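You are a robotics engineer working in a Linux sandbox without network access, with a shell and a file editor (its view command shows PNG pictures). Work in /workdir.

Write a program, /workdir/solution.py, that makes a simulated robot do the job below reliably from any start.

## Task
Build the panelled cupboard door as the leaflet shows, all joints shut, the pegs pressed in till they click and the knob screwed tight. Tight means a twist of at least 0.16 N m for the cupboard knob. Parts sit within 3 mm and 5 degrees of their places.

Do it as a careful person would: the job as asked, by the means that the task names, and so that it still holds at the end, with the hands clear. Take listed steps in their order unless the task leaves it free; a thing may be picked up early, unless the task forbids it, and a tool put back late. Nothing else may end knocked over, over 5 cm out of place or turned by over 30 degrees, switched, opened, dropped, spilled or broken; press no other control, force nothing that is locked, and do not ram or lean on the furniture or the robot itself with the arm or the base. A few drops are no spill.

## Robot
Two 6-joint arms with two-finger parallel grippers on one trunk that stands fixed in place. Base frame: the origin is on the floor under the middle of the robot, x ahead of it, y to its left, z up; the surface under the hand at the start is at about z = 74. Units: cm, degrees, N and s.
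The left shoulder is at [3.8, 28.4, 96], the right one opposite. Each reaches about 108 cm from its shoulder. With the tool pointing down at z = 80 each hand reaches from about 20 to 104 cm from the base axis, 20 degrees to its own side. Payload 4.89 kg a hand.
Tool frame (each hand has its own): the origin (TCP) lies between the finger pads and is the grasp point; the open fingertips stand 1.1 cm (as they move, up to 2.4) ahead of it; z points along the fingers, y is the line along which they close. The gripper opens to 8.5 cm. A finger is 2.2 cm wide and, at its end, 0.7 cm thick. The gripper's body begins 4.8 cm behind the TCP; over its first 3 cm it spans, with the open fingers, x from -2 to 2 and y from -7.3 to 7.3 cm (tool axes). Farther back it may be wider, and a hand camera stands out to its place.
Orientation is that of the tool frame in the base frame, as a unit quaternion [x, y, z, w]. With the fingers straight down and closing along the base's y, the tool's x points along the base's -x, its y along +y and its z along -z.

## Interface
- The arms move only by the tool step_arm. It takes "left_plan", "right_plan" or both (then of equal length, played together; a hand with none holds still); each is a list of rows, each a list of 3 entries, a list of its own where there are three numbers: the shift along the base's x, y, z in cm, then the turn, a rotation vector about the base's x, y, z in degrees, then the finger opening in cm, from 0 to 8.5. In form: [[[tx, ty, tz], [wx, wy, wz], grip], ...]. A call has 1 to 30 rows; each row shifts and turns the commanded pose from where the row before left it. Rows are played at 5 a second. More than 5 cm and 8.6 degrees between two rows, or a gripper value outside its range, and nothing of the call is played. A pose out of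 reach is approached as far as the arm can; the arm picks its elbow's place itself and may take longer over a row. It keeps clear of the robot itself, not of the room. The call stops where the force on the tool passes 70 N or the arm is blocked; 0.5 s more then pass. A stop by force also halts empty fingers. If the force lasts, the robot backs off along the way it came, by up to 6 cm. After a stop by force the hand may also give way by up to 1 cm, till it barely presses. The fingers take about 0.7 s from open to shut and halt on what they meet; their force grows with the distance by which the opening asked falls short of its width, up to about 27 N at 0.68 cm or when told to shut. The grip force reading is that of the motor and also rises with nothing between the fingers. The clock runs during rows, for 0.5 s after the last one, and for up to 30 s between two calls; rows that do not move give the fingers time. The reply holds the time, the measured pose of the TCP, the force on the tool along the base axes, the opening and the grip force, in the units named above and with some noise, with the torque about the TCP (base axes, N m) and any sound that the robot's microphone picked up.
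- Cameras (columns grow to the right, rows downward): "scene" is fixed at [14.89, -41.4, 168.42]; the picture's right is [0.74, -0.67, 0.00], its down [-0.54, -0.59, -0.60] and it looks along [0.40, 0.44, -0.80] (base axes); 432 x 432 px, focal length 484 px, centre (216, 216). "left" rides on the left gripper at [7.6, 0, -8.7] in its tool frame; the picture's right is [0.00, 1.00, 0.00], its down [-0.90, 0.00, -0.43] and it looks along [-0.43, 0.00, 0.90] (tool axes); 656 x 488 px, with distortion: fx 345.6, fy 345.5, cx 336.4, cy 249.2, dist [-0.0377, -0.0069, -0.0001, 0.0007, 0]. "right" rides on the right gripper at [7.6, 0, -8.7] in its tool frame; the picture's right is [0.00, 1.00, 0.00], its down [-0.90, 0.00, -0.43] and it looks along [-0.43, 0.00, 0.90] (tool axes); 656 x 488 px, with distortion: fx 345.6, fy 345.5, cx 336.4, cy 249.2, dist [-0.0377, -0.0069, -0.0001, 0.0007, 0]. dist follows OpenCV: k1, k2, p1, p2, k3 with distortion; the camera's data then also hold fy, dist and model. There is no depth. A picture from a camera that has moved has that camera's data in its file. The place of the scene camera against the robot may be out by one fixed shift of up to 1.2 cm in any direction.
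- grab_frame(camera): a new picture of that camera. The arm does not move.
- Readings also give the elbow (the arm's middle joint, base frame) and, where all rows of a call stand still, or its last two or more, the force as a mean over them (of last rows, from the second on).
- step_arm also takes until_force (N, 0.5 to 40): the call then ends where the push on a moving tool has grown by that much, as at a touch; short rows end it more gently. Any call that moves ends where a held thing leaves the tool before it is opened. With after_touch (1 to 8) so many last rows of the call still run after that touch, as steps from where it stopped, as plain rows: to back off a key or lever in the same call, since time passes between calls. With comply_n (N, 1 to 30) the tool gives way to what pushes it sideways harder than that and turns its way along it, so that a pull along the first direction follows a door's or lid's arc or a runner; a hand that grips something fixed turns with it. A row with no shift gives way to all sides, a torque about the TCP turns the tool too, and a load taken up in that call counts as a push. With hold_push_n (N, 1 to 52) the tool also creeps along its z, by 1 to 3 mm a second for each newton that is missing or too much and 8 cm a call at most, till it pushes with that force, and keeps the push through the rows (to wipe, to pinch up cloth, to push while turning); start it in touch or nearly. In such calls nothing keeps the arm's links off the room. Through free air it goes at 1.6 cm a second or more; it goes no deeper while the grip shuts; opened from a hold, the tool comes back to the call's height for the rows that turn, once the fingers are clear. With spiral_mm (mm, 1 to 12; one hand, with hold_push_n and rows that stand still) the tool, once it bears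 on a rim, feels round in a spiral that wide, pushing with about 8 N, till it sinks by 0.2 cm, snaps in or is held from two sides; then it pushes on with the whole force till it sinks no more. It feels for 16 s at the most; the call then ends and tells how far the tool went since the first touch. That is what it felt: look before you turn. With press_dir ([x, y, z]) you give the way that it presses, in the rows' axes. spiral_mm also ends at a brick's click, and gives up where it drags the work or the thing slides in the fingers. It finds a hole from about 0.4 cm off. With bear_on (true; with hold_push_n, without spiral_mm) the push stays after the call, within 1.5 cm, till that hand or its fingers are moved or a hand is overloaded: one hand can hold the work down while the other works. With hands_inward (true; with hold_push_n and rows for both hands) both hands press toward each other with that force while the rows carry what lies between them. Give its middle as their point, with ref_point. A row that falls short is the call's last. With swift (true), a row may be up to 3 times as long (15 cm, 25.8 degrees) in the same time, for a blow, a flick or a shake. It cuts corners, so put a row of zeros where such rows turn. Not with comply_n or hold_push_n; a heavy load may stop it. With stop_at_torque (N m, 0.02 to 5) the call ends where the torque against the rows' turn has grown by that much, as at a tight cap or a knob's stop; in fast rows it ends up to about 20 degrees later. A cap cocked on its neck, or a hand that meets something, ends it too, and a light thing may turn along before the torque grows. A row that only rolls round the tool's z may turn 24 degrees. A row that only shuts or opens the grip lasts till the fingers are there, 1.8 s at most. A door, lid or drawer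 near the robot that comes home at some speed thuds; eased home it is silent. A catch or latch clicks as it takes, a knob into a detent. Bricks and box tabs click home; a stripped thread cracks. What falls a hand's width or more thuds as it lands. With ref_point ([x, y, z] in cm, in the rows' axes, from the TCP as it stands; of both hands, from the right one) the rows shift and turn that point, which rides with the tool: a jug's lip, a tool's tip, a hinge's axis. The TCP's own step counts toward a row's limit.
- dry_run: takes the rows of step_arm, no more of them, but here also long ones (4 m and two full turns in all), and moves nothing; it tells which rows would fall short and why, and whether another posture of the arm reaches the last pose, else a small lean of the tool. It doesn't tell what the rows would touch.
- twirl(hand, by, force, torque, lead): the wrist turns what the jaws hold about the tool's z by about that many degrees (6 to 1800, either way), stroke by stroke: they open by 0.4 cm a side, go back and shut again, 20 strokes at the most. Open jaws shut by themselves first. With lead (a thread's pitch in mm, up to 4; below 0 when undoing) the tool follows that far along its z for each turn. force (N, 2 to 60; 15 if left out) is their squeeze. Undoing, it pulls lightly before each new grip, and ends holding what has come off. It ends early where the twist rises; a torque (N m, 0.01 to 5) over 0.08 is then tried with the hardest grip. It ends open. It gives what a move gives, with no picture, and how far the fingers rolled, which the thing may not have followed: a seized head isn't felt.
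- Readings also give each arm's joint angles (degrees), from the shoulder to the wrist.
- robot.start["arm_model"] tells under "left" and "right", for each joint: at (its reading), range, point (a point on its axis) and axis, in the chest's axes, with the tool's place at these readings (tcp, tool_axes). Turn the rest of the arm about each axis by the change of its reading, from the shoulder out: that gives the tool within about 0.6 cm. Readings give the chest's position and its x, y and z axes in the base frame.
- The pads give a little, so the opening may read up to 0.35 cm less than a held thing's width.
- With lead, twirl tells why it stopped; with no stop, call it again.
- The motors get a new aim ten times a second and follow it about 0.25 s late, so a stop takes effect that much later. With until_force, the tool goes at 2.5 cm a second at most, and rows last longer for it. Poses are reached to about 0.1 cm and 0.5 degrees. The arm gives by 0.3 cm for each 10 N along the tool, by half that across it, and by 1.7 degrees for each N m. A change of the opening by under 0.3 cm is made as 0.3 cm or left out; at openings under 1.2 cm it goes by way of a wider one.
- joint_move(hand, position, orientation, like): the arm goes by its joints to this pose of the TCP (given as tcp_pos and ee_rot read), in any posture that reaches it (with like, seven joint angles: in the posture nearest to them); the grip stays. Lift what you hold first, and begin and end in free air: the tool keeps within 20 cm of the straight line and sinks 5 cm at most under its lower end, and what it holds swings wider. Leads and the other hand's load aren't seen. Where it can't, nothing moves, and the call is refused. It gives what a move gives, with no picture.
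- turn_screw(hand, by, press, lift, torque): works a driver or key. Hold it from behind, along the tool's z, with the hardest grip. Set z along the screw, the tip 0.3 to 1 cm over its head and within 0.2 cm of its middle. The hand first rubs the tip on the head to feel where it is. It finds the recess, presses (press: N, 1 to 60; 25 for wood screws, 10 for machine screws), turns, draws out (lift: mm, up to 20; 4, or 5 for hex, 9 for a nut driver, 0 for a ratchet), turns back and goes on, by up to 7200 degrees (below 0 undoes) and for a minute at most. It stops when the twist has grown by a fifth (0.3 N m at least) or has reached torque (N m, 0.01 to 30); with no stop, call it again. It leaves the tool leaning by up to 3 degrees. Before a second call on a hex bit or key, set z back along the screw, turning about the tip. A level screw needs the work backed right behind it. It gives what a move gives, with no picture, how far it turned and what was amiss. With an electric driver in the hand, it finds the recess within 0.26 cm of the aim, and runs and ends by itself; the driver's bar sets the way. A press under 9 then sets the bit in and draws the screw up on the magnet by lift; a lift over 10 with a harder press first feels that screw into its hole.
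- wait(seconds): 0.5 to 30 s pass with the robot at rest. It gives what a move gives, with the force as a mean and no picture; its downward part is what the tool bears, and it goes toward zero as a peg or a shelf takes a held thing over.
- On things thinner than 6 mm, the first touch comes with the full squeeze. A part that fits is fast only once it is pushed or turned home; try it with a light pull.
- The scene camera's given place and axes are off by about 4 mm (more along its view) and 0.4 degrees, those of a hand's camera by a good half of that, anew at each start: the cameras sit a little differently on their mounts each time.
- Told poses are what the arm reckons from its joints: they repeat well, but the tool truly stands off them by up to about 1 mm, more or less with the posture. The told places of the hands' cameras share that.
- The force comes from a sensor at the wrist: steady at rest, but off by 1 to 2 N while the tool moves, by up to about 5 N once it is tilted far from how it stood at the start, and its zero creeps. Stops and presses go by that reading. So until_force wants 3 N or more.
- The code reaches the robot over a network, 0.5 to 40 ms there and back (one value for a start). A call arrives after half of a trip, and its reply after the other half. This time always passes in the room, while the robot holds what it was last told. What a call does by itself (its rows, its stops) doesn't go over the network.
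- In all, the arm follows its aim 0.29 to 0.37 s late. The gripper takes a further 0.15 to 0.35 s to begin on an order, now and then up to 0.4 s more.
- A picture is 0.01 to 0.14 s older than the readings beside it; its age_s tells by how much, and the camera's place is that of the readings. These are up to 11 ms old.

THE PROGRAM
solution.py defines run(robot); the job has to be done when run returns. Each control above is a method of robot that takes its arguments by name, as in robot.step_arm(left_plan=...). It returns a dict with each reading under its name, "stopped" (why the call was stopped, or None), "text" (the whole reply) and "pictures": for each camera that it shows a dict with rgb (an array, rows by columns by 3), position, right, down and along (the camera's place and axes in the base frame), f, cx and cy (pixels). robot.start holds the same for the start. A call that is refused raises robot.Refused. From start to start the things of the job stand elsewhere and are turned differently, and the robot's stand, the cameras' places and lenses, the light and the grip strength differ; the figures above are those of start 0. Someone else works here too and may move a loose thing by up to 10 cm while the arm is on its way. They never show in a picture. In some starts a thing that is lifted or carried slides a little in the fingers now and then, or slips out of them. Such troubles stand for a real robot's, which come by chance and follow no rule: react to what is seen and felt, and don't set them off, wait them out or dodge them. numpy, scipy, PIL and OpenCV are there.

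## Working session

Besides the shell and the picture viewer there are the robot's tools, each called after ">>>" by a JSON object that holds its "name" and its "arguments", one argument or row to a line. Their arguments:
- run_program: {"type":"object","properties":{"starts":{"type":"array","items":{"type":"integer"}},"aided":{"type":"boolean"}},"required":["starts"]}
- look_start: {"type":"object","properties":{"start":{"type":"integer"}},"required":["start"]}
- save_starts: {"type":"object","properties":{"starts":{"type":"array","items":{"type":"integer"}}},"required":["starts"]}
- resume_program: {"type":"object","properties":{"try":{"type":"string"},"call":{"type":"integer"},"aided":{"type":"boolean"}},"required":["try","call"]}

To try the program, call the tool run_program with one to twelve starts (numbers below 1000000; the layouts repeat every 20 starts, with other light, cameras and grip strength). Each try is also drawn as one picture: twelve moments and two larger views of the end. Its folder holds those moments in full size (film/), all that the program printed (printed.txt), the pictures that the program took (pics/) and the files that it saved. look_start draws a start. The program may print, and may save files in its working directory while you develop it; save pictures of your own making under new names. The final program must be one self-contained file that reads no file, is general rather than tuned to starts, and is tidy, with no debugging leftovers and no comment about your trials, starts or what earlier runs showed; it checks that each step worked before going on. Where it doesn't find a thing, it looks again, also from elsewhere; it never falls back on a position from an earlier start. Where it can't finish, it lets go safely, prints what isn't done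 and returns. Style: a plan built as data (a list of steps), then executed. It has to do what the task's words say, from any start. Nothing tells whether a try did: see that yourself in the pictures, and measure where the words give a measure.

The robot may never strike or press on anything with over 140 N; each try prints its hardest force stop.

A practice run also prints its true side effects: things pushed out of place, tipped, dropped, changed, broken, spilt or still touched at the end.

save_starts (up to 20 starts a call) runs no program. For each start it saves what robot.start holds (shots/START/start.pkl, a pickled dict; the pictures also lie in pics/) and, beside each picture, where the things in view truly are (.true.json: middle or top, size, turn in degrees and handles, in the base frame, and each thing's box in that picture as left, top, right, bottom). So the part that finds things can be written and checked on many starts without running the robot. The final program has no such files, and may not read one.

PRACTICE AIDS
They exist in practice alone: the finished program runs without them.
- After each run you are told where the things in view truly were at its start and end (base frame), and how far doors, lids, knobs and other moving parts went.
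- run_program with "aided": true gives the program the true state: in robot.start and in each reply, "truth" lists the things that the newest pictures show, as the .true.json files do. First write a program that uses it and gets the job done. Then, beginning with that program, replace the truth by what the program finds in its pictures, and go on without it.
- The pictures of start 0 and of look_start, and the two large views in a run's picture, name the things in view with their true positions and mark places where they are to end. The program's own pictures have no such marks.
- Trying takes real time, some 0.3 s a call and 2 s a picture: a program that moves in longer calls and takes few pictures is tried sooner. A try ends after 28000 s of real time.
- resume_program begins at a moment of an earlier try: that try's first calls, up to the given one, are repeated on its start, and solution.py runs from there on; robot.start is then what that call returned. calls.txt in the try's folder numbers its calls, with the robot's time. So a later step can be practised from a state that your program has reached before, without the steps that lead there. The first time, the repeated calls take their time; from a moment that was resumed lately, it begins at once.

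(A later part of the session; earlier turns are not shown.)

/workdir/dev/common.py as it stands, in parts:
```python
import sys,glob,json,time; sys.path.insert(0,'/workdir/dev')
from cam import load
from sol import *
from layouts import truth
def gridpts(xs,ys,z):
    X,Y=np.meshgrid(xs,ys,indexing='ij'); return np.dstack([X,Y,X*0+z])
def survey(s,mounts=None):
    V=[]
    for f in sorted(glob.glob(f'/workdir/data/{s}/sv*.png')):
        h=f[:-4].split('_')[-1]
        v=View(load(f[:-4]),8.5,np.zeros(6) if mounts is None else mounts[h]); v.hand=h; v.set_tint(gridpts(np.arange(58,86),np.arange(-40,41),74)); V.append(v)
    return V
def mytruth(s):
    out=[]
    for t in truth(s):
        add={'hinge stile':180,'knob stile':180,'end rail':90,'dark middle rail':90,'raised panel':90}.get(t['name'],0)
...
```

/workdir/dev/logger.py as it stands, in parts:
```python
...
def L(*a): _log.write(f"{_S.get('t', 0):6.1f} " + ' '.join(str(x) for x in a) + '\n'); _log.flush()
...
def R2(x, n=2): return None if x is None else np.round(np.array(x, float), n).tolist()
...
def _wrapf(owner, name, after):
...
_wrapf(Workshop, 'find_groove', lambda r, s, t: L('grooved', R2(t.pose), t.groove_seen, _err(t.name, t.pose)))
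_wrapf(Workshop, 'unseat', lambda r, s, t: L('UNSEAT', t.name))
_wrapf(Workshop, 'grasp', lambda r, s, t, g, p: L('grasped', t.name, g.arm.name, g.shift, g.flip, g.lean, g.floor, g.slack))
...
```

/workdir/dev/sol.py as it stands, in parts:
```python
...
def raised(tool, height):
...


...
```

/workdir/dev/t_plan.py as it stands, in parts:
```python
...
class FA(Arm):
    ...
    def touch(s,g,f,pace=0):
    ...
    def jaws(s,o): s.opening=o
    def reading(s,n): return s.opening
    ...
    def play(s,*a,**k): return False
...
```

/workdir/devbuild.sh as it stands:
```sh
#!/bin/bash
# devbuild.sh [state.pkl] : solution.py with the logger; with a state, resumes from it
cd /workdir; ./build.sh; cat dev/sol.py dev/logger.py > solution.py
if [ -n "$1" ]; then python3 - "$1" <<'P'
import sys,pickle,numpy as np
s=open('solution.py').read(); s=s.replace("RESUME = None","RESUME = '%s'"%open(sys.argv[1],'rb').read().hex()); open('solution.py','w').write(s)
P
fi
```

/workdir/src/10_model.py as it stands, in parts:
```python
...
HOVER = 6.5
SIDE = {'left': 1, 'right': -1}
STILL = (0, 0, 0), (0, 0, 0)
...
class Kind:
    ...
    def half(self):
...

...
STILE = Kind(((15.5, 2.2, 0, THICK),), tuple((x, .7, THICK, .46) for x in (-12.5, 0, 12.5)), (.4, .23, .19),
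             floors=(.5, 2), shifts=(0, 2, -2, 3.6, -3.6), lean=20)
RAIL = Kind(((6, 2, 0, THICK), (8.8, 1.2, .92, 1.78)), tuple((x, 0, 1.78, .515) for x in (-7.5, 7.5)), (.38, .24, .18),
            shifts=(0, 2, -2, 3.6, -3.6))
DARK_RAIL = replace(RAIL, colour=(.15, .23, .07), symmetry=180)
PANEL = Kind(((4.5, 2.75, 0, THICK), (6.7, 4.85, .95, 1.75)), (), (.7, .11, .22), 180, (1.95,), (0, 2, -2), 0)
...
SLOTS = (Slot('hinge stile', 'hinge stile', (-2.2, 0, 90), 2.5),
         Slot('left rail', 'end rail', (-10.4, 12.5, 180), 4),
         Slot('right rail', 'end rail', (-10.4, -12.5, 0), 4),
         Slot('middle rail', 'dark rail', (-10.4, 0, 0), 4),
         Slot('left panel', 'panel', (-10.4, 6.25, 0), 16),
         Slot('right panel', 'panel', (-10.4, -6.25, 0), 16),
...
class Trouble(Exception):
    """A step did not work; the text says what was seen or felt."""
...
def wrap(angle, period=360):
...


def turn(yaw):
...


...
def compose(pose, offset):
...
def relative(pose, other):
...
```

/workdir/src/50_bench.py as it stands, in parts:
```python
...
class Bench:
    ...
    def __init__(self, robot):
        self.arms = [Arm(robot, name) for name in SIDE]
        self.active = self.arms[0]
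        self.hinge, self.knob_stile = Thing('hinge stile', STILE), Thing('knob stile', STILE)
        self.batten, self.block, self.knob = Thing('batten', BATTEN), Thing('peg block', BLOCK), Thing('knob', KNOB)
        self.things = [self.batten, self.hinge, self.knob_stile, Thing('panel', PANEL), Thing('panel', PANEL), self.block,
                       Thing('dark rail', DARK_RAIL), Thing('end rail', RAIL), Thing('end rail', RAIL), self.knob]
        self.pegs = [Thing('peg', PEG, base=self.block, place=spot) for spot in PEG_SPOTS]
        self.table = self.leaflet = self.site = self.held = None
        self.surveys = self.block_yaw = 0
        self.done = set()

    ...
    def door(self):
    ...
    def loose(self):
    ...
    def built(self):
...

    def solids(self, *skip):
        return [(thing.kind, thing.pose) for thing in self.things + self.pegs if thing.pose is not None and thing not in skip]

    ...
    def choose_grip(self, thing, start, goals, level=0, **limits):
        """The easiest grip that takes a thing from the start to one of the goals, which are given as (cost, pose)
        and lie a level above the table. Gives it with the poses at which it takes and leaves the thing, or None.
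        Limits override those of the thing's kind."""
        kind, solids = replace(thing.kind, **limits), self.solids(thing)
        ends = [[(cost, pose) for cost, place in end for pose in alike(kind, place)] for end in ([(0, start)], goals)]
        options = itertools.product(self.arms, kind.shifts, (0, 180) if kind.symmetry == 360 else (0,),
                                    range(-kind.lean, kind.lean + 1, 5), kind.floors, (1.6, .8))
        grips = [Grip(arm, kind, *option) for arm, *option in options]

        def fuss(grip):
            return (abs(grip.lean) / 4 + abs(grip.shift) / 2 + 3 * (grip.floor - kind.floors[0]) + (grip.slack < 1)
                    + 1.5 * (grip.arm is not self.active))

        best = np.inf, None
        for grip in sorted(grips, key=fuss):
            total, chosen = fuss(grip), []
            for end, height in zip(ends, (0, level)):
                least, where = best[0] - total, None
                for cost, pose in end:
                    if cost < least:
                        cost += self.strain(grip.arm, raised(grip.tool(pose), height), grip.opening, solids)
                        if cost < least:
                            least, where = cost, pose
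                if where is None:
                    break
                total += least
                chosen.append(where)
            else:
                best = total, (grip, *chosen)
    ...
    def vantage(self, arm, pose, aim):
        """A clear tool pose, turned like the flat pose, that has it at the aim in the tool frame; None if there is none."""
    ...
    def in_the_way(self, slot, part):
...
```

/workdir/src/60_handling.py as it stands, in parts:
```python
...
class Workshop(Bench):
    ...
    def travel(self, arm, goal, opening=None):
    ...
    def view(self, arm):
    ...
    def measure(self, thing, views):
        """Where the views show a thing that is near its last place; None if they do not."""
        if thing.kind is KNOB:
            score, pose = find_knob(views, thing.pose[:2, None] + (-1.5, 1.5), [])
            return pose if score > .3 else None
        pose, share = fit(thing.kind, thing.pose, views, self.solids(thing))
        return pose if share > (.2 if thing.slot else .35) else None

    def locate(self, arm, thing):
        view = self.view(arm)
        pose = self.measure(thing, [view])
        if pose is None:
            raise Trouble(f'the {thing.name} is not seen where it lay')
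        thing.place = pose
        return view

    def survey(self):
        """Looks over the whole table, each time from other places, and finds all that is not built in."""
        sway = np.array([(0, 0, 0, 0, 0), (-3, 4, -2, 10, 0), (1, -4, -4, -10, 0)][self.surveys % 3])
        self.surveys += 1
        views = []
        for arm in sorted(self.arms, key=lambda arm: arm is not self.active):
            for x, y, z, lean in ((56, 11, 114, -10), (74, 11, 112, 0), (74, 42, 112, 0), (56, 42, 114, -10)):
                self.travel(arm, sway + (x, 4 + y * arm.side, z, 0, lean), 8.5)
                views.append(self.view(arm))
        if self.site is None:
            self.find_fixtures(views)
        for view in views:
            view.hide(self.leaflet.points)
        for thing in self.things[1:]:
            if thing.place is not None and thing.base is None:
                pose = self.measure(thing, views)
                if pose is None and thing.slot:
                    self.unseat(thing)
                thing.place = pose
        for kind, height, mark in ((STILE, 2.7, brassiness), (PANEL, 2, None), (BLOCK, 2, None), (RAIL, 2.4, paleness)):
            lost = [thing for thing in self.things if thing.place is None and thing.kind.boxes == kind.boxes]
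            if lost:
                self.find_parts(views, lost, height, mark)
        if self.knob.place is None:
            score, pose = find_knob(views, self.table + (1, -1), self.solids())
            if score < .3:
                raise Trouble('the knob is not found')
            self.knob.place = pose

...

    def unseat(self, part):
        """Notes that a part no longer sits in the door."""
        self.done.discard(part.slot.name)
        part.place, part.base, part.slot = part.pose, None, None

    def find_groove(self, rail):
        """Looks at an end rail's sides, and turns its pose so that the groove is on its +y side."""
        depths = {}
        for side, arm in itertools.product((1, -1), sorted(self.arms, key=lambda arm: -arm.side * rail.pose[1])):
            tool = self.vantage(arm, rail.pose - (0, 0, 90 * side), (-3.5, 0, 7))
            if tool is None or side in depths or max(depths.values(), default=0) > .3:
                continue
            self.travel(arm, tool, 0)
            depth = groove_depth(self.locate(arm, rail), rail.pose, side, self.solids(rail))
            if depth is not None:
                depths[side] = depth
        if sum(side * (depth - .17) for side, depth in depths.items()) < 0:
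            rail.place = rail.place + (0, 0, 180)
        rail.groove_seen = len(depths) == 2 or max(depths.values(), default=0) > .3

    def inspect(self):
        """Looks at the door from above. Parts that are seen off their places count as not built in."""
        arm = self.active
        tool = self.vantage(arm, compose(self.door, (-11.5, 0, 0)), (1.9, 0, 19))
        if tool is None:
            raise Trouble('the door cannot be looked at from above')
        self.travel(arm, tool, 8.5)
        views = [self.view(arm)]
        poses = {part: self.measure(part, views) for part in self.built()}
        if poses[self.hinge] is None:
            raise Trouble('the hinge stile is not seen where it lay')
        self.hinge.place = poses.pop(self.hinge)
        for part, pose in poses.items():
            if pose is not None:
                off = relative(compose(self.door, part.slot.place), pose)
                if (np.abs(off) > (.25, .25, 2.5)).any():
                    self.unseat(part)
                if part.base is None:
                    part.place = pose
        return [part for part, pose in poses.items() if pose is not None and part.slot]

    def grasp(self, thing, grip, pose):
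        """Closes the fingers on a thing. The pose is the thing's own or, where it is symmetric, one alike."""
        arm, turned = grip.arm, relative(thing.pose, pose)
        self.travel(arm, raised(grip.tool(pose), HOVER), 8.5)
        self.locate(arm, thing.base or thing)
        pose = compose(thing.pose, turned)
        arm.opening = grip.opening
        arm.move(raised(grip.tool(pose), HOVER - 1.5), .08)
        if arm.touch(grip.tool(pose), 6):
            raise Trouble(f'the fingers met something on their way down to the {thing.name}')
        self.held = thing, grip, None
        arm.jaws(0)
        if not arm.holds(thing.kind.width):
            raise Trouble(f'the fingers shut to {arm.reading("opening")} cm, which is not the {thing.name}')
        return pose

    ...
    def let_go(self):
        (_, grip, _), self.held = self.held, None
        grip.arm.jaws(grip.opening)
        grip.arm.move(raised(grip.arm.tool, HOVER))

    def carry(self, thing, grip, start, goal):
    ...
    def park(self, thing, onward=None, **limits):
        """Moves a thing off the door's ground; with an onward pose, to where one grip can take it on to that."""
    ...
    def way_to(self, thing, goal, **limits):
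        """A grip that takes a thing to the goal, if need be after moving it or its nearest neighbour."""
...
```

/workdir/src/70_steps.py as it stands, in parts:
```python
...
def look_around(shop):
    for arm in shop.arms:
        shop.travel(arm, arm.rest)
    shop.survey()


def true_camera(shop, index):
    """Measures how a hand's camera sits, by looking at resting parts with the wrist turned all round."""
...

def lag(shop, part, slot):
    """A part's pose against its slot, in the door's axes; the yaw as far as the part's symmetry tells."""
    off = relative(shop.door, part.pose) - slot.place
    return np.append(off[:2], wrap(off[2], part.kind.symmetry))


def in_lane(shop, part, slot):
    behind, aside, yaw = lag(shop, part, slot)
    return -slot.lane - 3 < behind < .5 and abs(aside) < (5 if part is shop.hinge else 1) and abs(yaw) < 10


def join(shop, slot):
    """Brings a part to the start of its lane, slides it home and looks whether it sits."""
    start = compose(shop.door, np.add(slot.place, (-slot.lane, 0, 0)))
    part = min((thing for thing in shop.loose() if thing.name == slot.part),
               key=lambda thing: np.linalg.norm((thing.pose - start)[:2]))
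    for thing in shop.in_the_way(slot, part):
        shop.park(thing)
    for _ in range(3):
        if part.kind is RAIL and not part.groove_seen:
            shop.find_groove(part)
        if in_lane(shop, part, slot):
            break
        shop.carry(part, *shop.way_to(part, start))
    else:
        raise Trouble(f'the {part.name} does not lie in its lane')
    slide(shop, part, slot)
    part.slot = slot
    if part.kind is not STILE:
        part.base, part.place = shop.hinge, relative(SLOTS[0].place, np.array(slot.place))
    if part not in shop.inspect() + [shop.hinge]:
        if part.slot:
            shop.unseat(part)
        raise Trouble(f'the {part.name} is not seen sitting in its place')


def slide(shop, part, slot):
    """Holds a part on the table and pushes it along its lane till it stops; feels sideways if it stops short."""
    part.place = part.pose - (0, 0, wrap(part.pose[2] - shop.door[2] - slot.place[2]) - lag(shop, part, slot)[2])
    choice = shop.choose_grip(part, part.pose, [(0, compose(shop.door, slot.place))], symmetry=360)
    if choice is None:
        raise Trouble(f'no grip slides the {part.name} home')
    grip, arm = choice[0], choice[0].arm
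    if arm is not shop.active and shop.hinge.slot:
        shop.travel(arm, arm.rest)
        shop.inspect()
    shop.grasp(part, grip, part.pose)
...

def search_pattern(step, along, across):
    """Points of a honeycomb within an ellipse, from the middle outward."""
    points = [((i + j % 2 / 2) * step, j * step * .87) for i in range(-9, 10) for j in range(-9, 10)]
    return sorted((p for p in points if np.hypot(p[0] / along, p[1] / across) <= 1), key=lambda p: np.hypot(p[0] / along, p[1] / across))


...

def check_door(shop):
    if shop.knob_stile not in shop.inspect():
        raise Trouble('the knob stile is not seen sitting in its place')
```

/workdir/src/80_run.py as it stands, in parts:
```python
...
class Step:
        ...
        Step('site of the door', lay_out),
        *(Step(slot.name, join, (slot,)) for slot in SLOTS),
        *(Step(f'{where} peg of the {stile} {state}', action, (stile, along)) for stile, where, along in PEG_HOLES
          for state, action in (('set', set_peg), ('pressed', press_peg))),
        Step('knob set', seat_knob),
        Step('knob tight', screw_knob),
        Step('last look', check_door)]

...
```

```bash
cd /workdir; python3 - <<'E'
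import re
def sub(f,old,new):
    s=open(f).read(); assert s.count(old)==1,(f,old,s.count(old)); open(f,'w').write(s.replace(old,new))
def between(f,a,b,new):
    s=open(f).read(); i=s.index(a); j=s.index(b,i) if b else len(s); open(f,'w').write(s[:i]+new+s[j:])

sub('src/10_model.py',"            shifts=(0, 2, -2, 3.6, -3.6))\nDARK","            floors=(.5, 1.95), shifts=(0, 2, -2, 3.6, -3.6))\nDARK")
sub('src/10_model.py',"SIDE = {","RELEASE = .5\nSIDE = {")
B='src/50_bench.py'
sub(B,"kind.floors, (1.6, .8))","kind.floors, (1.6, .8, RELEASE))")
sub(B,"+ (grip.slack < 1)\n","+ 1.5 / grip.slack ** 2\n")
sub(B,"for end, height in zip(ends, (0, level)):","for end, height, opening in zip(ends, (0, level), (grip.opening, kind.width + RELEASE)):")
sub(B,"raised(grip.tool(pose), height), grip.opening, solids)","raised(grip.tool(pose), height), opening, solids)")
sub(B,"self.table = self.leaflet = self.site = self.held = None","self.table = self.leaflet = self.site = self.held = self.inspector = None")
sub(B,"    def solids(self, *skip):",'''    def lag(self, part, slot):
        """A part's pose against its slot, in the door's axes; the yaw as far as the part's symmetry tells."""
        off = relative(self.door, part.pose) - slot.place
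        return np.append(off[:2], wrap(off[2], part.kind.symmetry))

    def solids(self, *skip):''')
H='src/60_handling.py'
sub(H,"return pose if score > .3 else None","return pose if score > (.28 if len(views) == 1 else .47) else None")
sub(H,"return pose if share > (.2 if thing.slot else .35) else None","return pose if share > .3 else None")
sub(H,"            if score < .3:\n","            if score < .47:\n")
sub(H,'''                pose = self.measure(thing, views)
                if pose is None and thing.slot:
                    self.unseat(thing)
                thing.place = pose
''','''                thing.place = self.measure(thing, views)
''')
sub(H,"        self.surveys += 1\n","        self.surveys += 1\n        self.inspector = None\n")
sub(H,"and finds all that is not built in.","and finds all that is not where it lay.")
between(H,"    def unseat(self, part):","    def find_groove",'''    def unseat(self, part):
        """Notes that a part no longer sits in the door."""
        self.done.discard(part.slot.name)
        part.slot = None
        if part is self.knob_stile:
            for inner in self.built():
                inner.place, inner.base = inner.pose, None

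''')
between(H,"    def inspect(self):","    def grasp",'''    def inspect(self, arm):
        """Looks at the door from above. Parts that are seen off their places count as not built in."""
        tool = self.vantage(arm, compose(self.door, (-12, 0, 0)), (1.9, 0, 19))
        if tool is None:
            raise Trouble('the door cannot be looked at from above')
        self.travel(arm, tool, 8.5)
        views = [self.view(arm)]
        for part in self.built():
            if part.base is None:
                self.locate(arm, part, views)
        self.inspector = arm
        for part in self.built():
            if (abs(self.lag(part, part.slot)) > (.3, .6, 4)).any():
                self.unseat(part)
        if self.built() == [self.hinge] and (abs(relative(self.site, self.door)) > (.5, 3, 2)).any():
            self.unseat(self.hinge)

''')
between(H,"    def locate(self, arm, thing):","    def survey",'''    def locate(self, arm, thing, views=None):
        """Updates a thing's place from a new picture, or from the given ones."""
        views = views or [self.view(arm)]
        pose = self.measure(thing, views)
        if pose is None:
            raise Trouble(f'the {thing.name} is not seen where it lay')
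        thing.place = pose
        return views[0]

''')
sub(H,'''        (_, grip, _), self.held = self.held, None
        grip.arm.jaws(grip.opening)
''','''        (thing, grip, _), self.held = self.held, None
        grip.arm.jaws(max(grip.arm.reading('opening'), thing.kind.width + RELEASE))
''')
S='src/70_steps.py'
between(S,"def lag(shop","def search_pattern",'''def in_lane(shop, part, slot):
    behind, aside, yaw = shop.lag(part, slot)
    return -slot.lane - 3 < behind < .5 and abs(aside) < (5 if part is shop.hinge else 1) and abs(yaw) < 10


def join(shop, slot):
    """Brings a part to the start of its lane, slides it home and looks whether it sits."""
    start = compose(shop.door, np.add(slot.place, (-slot.lane, 0, 0)))
    part = min((thing for thing in shop.loose() if thing.name == slot.part),
               key=lambda thing: np.linalg.norm((thing.pose - start)[:2]))
    for thing in shop.in_the_way(slot, part):
        shop.park(thing)
    for _ in range(3):
        if part.kind is RAIL and not part.groove_seen:
            shop.find_groove(part)
        if in_lane(shop, part, slot):
            break
        shop.carry(part, *shop.way_to(part, start))
    else:
        raise Trouble(f'the {part.name} does not lie in its lane')
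    if part is shop.knob_stile:
        straighten_rails(shop)
    slide(shop, part, slot)
    if part is shop.knob_stile:
        for inner in shop.built():
            if inner.kind is not STILE:
                inner.base, inner.place = shop.hinge, relative(SLOTS[0].place, np.array(inner.slot.place))
    shop.inspect(shop.active)
    if part.slot is None:
        raise Trouble(f'the {part.name} is not seen sitting in its place')


def straighten_rails(shop):
    """Slides those rails home again whose free tenons would miss the knob stile's mortises."""
    for rail in shop.built():
        _, aside, yaw = shop.lag(rail, rail.slot)
        if rail.kind.boxes == RAIL.boxes and abs(aside - RAIL.half[0] * np.radians(yaw)) > .24:
            slide(shop, rail, rail.slot)


def slide(shop, part, slot):
    """Holds a part on the table and pushes it along its lane till it stops; feels sideways if it stops short."""
    part.place = part.pose - (0, 0, wrap(part.pose[2] - shop.door[2] - slot.place[2]) - shop.lag(part, slot)[2])
    choice = shop.choose_grip(part, part.pose, [(0, compose(shop.door, slot.place))], symmetry=360)
    if choice is None:
        raise Trouble(f'no grip slides the {part.name} home')
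    grip, arm = choice[0], choice[0].arm
    if shop.hinge.slot and arm is not shop.inspector:
        shop.inspect(arm)
    shop.grasp(part, grip, part.pose)
    start = shop.lag(part, slot)[0]

    def tool(behind, aside=0):
        return grip.tool(compose(shop.door, np.add(slot.place, (behind, aside, 0))))

    arm.touch(tool(start), 12, .3)
    short = -start
    for aside in (0, .15, -.15, .3, -.3):
        arm.touch(tool(max(start, -short - 1.2), aside), 12, .4)
        if not arm.touch(tool(max(start, -1), aside), 15, .4):
            arm.touch(tool(2, aside), 20 if part is shop.knob_stile else 12, .15)
        short = (tool(0) - arm.tool)[:3] @ turn(shop.door[2])[:, 0]
        if short < .3:
            part.place, part.slot = compose(shop.door, slot.place), slot
            shop.let_go()
            return
    arm.touch(tool(-slot.lane), 20, .4)
    part.place = compose(shop.door, np.add(slot.place, (-slot.lane, 0, 0)))
    raise Trouble(f'the {part.name} stops {short:.1f} cm short of its place')


def square_door(shop):
    """Presses the knob stile toward the batten and shifts it sideways till the joints are shut and square."""
    stile, ahead, left = shop.knob_stile, *turn(shop.site[2]).T[:2]
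    for tolerance in (1, 1, 1.3, 1.6, None):
        shop.inspect(shop.active)
        if stile.slot is None:
            raise Trouble('the knob stile is not seen sitting in its place')
        off = shop.lag(stile, stile.slot)
        if (abs(off) < np.multiply((.1, .1, .3), tolerance or 2)).all():
            return
        choice = tolerance and shop.choose_grip(stile, stile.pose, [(0, stile.pose)])
        if not choice:
            raise Trouble(f'the knob stile stays {np.hypot(*off[:2]):.1f} cm and {abs(off[2]):.1f} degrees off its place')
        grip, arm = choice[0], choice[0].arm
        pose = shop.grasp(stile, grip, stile.pose)
        flush = grip.tool((*pose[:2], shop.site[2] - 90))
        arm.touch(flush, 12, .2)
        arm.touch(flush + (*(2 * ahead), 0, 0), 15, .15)
        arm.play([STILL] * 5 + [(-off[1] / 5 * left, STILL[1])] * 5 + [STILL] * 3, hold_push_n=15, press_dir=list(ahead))
        shop.let_go()


''')
between(S,"\n\ndef check_door",None,"")
R='src/80_run.py'
sub(R,"for slot in SLOTS),\n","for slot in SLOTS),\n        Step('joints shut', square_door),\n")
sub(R,"Step('last look', check_door)","Step('door square', square_door)")
sub(R,"                shop.survey()\n","                shop.survey()\n                if shop.hinge.slot:\n                    shop.inspect(shop.active)\n")
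s=open('dev/logger.py').read()
s=s.replace("_wrapf(Workshop, 'unseat'","_wrapf(Workshop, 'inspect', lambda r, s, a: L('door', a.name, R2(relative(s.site, s.door)), *[f'{t.slot.name[0]}{t.slot.name.split()[1][0]}{R2(s.lag(t, t.slot))}' for t in s.built() if t is not s.hinge and t.base is None]))\n_wrapf(Workshop, 'unseat'")
open('dev/logger.py','w').write(s)
E
./devbuild.sh; cat dev/t_plan.py
```

```text
from common import *
import sol,pickle,os
class FR: start={}
class FA(Arm):
    def __init__(s,robot,name):
        s.name,s.side=name,SIDE[name]; s.opening=8.5; s.clicks=0; s.rest=np.array([50,52*s.side,104,0,0.]); s._t=s.rest.copy(); s.mount=np.zeros(6)
    tool=property(lambda s:s._t.copy())
    def move(s,g,within=0):
        P=Posture(s.side,g)
        if not P.possible: LOG.append(f'!!impossible {s.name} {g.round(1)} {P.stretch:.1f} {P.roll:.0f}')
        s._t=np.array(g,float)
    def touch(s,g,f,pace=0):
        g=np.array(g,float); s.move(g); sh=SH[0]; s.clicks+=1
        fn=sys._getframe(1); L=fn.f_locals
        if fn.f_code.co_name=='seat_knob': s._t[2]+=1.05
        return False
    def jaws(s,o): s.opening=o
    def reading(s,n): return s.opening
    def holds(s,w): return True
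    def play(s,*a,**k): return False
    def call(s,*a,**k): return 'torque asked'
sol.Arm=FA; SH=[0]; LOG=[]
class FW(Workshop):
    def view(s,arm): return None
    def measure(s,t,v): return t.pose
    def survey(s): pass
    def route(s,arm,goal,load):
        way=super().route(arm,goal,load); solids=s.solids()
        g=min(s.room(arm,t,arm.opening,solids,load) for a,b in zip([arm.tool]+way,way) for t in arm.line(a,b,2)[1:])
        if g<1: LOG.append(f'!route {g:.1f}')
        return way
    def find_groove(s,rail):
        n=sum(any(s.vantage(arm, rail.pose - (0, 0, 90 * side), (-3.5, 0, 7)) is not None for arm in s.arms) for side in (1,-1))
        if n<2: LOG.append(f'groove{n}')
        rail.groove_seen=True
    def park(s,t,onward=None,**k):
        p=t.pose; super().park(t,onward,**k); LOG.append(f"<{'relay' if onward is not None else 'park'} {t.name} {np.hypot(*(p-t.pose)[:2]):.0f}>")
    def grasp(s,t,g,p):
        LOG.append(f"{g.arm.name[0].upper()}"+(f"l{g.lean}" if g.lean else '')+(f"s{g.shift}" if g.shift else '')+('h' if g.floor!=t.kind.floors[0] else ''))
        return super().grasp(t,g,p)
def fixtures(s):
    f=f'/workdir/data/fix{s}.pkl'
    if not os.path.exists(f):
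        V=survey(s,pickle.load(open(f'/workdir/data/mount{s}.pkl','rb'))); b=find_batten(V); pickle.dump((fit(BATTEN,b,V)[0],find_table(V,b),find_leaflet(V,b)),open(f,'wb'))
    return pickle.load(open(f,'rb'))
def make(s):
    sh=FW(FR); SH[0]=sh; b,T,L=fixtures(s); sh.batten.place=b; sh.table=T; sh.leaflet=ConvexHull(L)
    N={'dark middle rail':'dark rail','raised panel':'panel','joint peg block':'peg block','cupboard knob':'knob'}
    for n,p in mytruth(s):
        for t in sh.things:
            if t.name==N.get(n,n) and t.place is None: t.place=p*(1,1,n!='cupboard knob'); break
    return sh
if __name__=='__main__':
  for s in map(int,sys.argv[1:]):
    sh=make(s); LOG.clear(); t0=time.time(); sh.choose_site()
    try:
        for st in PLAN[4:]:
            if 'pressed' not in st.name and 'peg' not in st.name: LOG.append('|')
            st.action(sh,*st.arguments)
    except Trouble as e: LOG.append(f'TROUBLE {st.name}: {e}')
    print(s,f'bx{sh.batten.pose[0]:.0f} u{(sh.site-sh.batten.pose)[1]:.1f}',' '.join(LOG),f'{time.time()-t0:.0f}s',flush=True)
```

```bash
cd /workdir; sed -i 's/    def holds(s,w): return True/    def holds(s,w): return True\n    axes=property(lambda s:rotation(s._t))/; s/    def reading(s,n): return s.opening/    def reading(s,n): return 0/' dev/t_plan.py; export OMP_NUM_THREADS=1; python3 dev/t_plan.py 0 1 2 3 4 5 6 7 8 9 > /tmp/a.txt 2>&1 & python3 dev/t_plan.py 10 11 12 13 14 15 16 17 18 19 > /tmp/b.txt 2>&1; wait; cat /tmp/a.txt /tmp/b.txt | cut -c1-330
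```

```text
0 bx82 u-0.0 | L Lh | L L | groove1 L L | L L | L L | L L | R Rs3.6h | Ll5 L R R R R | R | | 6s
1 bx87 u4.5 | L <park panel 7> Lh | L L | R <park panel 34> L L | L L | L L | R L | R Ls3.6h | L L L L L L | L | | 5s
2 bx72 u-2.4 | Lh | L <park dark rail 3> L L | R <park knob 20> L R | L L | R R | L L | R Rs3.6h | R R R R R R | R | | 6s
3 bx82 u4.2 | Lh | L <park end rail 5> L L | R <park panel 10> R R | L L | L L | R R | R Rs3.6h | Rl10 R R R R R | R | | 6s
4 bx82 u-2.2 | Lh | L <park dark rail 4> L L | L <park panel 44> Ls-2 L | L L | L L | L L | R Rs3.6h | L L R R R R | R | | 6s
5 bx73 u0.0 | L <park panel 43> Lh | L L | L R | L L | R R | L R | R Rs-3.6h | R R R R R R | R | | 6s
6 bx82 u-2.9 | Lh | L L | R <park panel 16> L L | L <park knob 20> L L | L L | L L | R Rs3.6h | Ll5 L R R R R | L | | 6s
7 bx87 u2.9 | Lh | L L | R <park knob 16> L R | L L | R L | L L | R Rs3.6h | Ll15 Rl10 R R R R | R | | 7s
8 bx78 u-0.0 | L Lh | L L | L R | L L | R L | R <park knob 10> L L | R Rs3.6h | Rl5 R R R R R | R | | 6s
9 bx87 u-0.0 | Lh | L L | R <park panel 13> R <park knob 23> L L | L L | L L | L L | R Rs3.6h | Ll10 Ll5 R R R R | R | | 6s
10 bx77 u0.0 | L <park panel 37> L Lh | Ls-3.6 L | L R | L L | L L | L L | Rs-2 Rs3.6h | Rl5 R R R R R | R | | 6s
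11 bx78 u-0.2 | Lh | L L | L R | R <park knob 26> L R | R R | L R | R Rs-3.6h | R R R R R R | R | | 6s
12 bx92 u1.4 | Ll15s3.6h | L <park panel 30> L L | R <park knob 15> L R | L L | L L | R R | R Rs3.6h | Ll15 Rl15 Rl5 Rl5 R R | R | | 7s
13 bx83 u-2.5 | Rh | L <park dark rail 8> L L | R <park panel 6> R <park knob 19> R R | R R | R R | L R | R Rs-3.6h | Rl5 R R R R R | R | | 6s
14 bx82 u1.1 | L <park end rail 22> R <park knob 31> R Rh | L L | R <park panel 11> L R | L L | L L | R R | R Rs3.6h | Rl5 R R R R R | R | | 7s
15 bx87 u-1.5 | L Lh | L L | L R | L L | L L | L L | R Rs3.6h | Ll15 Rl10 R R R R | Rl-35 !route 0.8 <relay knob 35> R | | 7s
16 bx87 u-2.2 | R <park panel 33> Rs-2h | L L | R <park knob stile 18> L R | L L | L L | R R | R Rs3.6h | Rl15 Rl5 R R R R | R | | 6s
17 bx82 u-1.6 | Lh | L L | R <park panel 15> L R | L L | L L | L L | R Rs3.6h | Rl10 R R R R R | R | | 6s
18 bx77 u-0.0 | L Lh | L L | L R | L L | L L | L L | R Rs3.6h | Rl5 R R R R R | R | | 6s
19 bx93 u0.1 | R <park end rail 37> Rl15s-2h | L <park dark rail 23> L Ls-2 | Ls-2 <park panel 58> R R | L R | L L | L R | R Rs-3.6h | Rl15 Rl5 R R R R | Rl-30 <relay knob 32> R | | 7s
```

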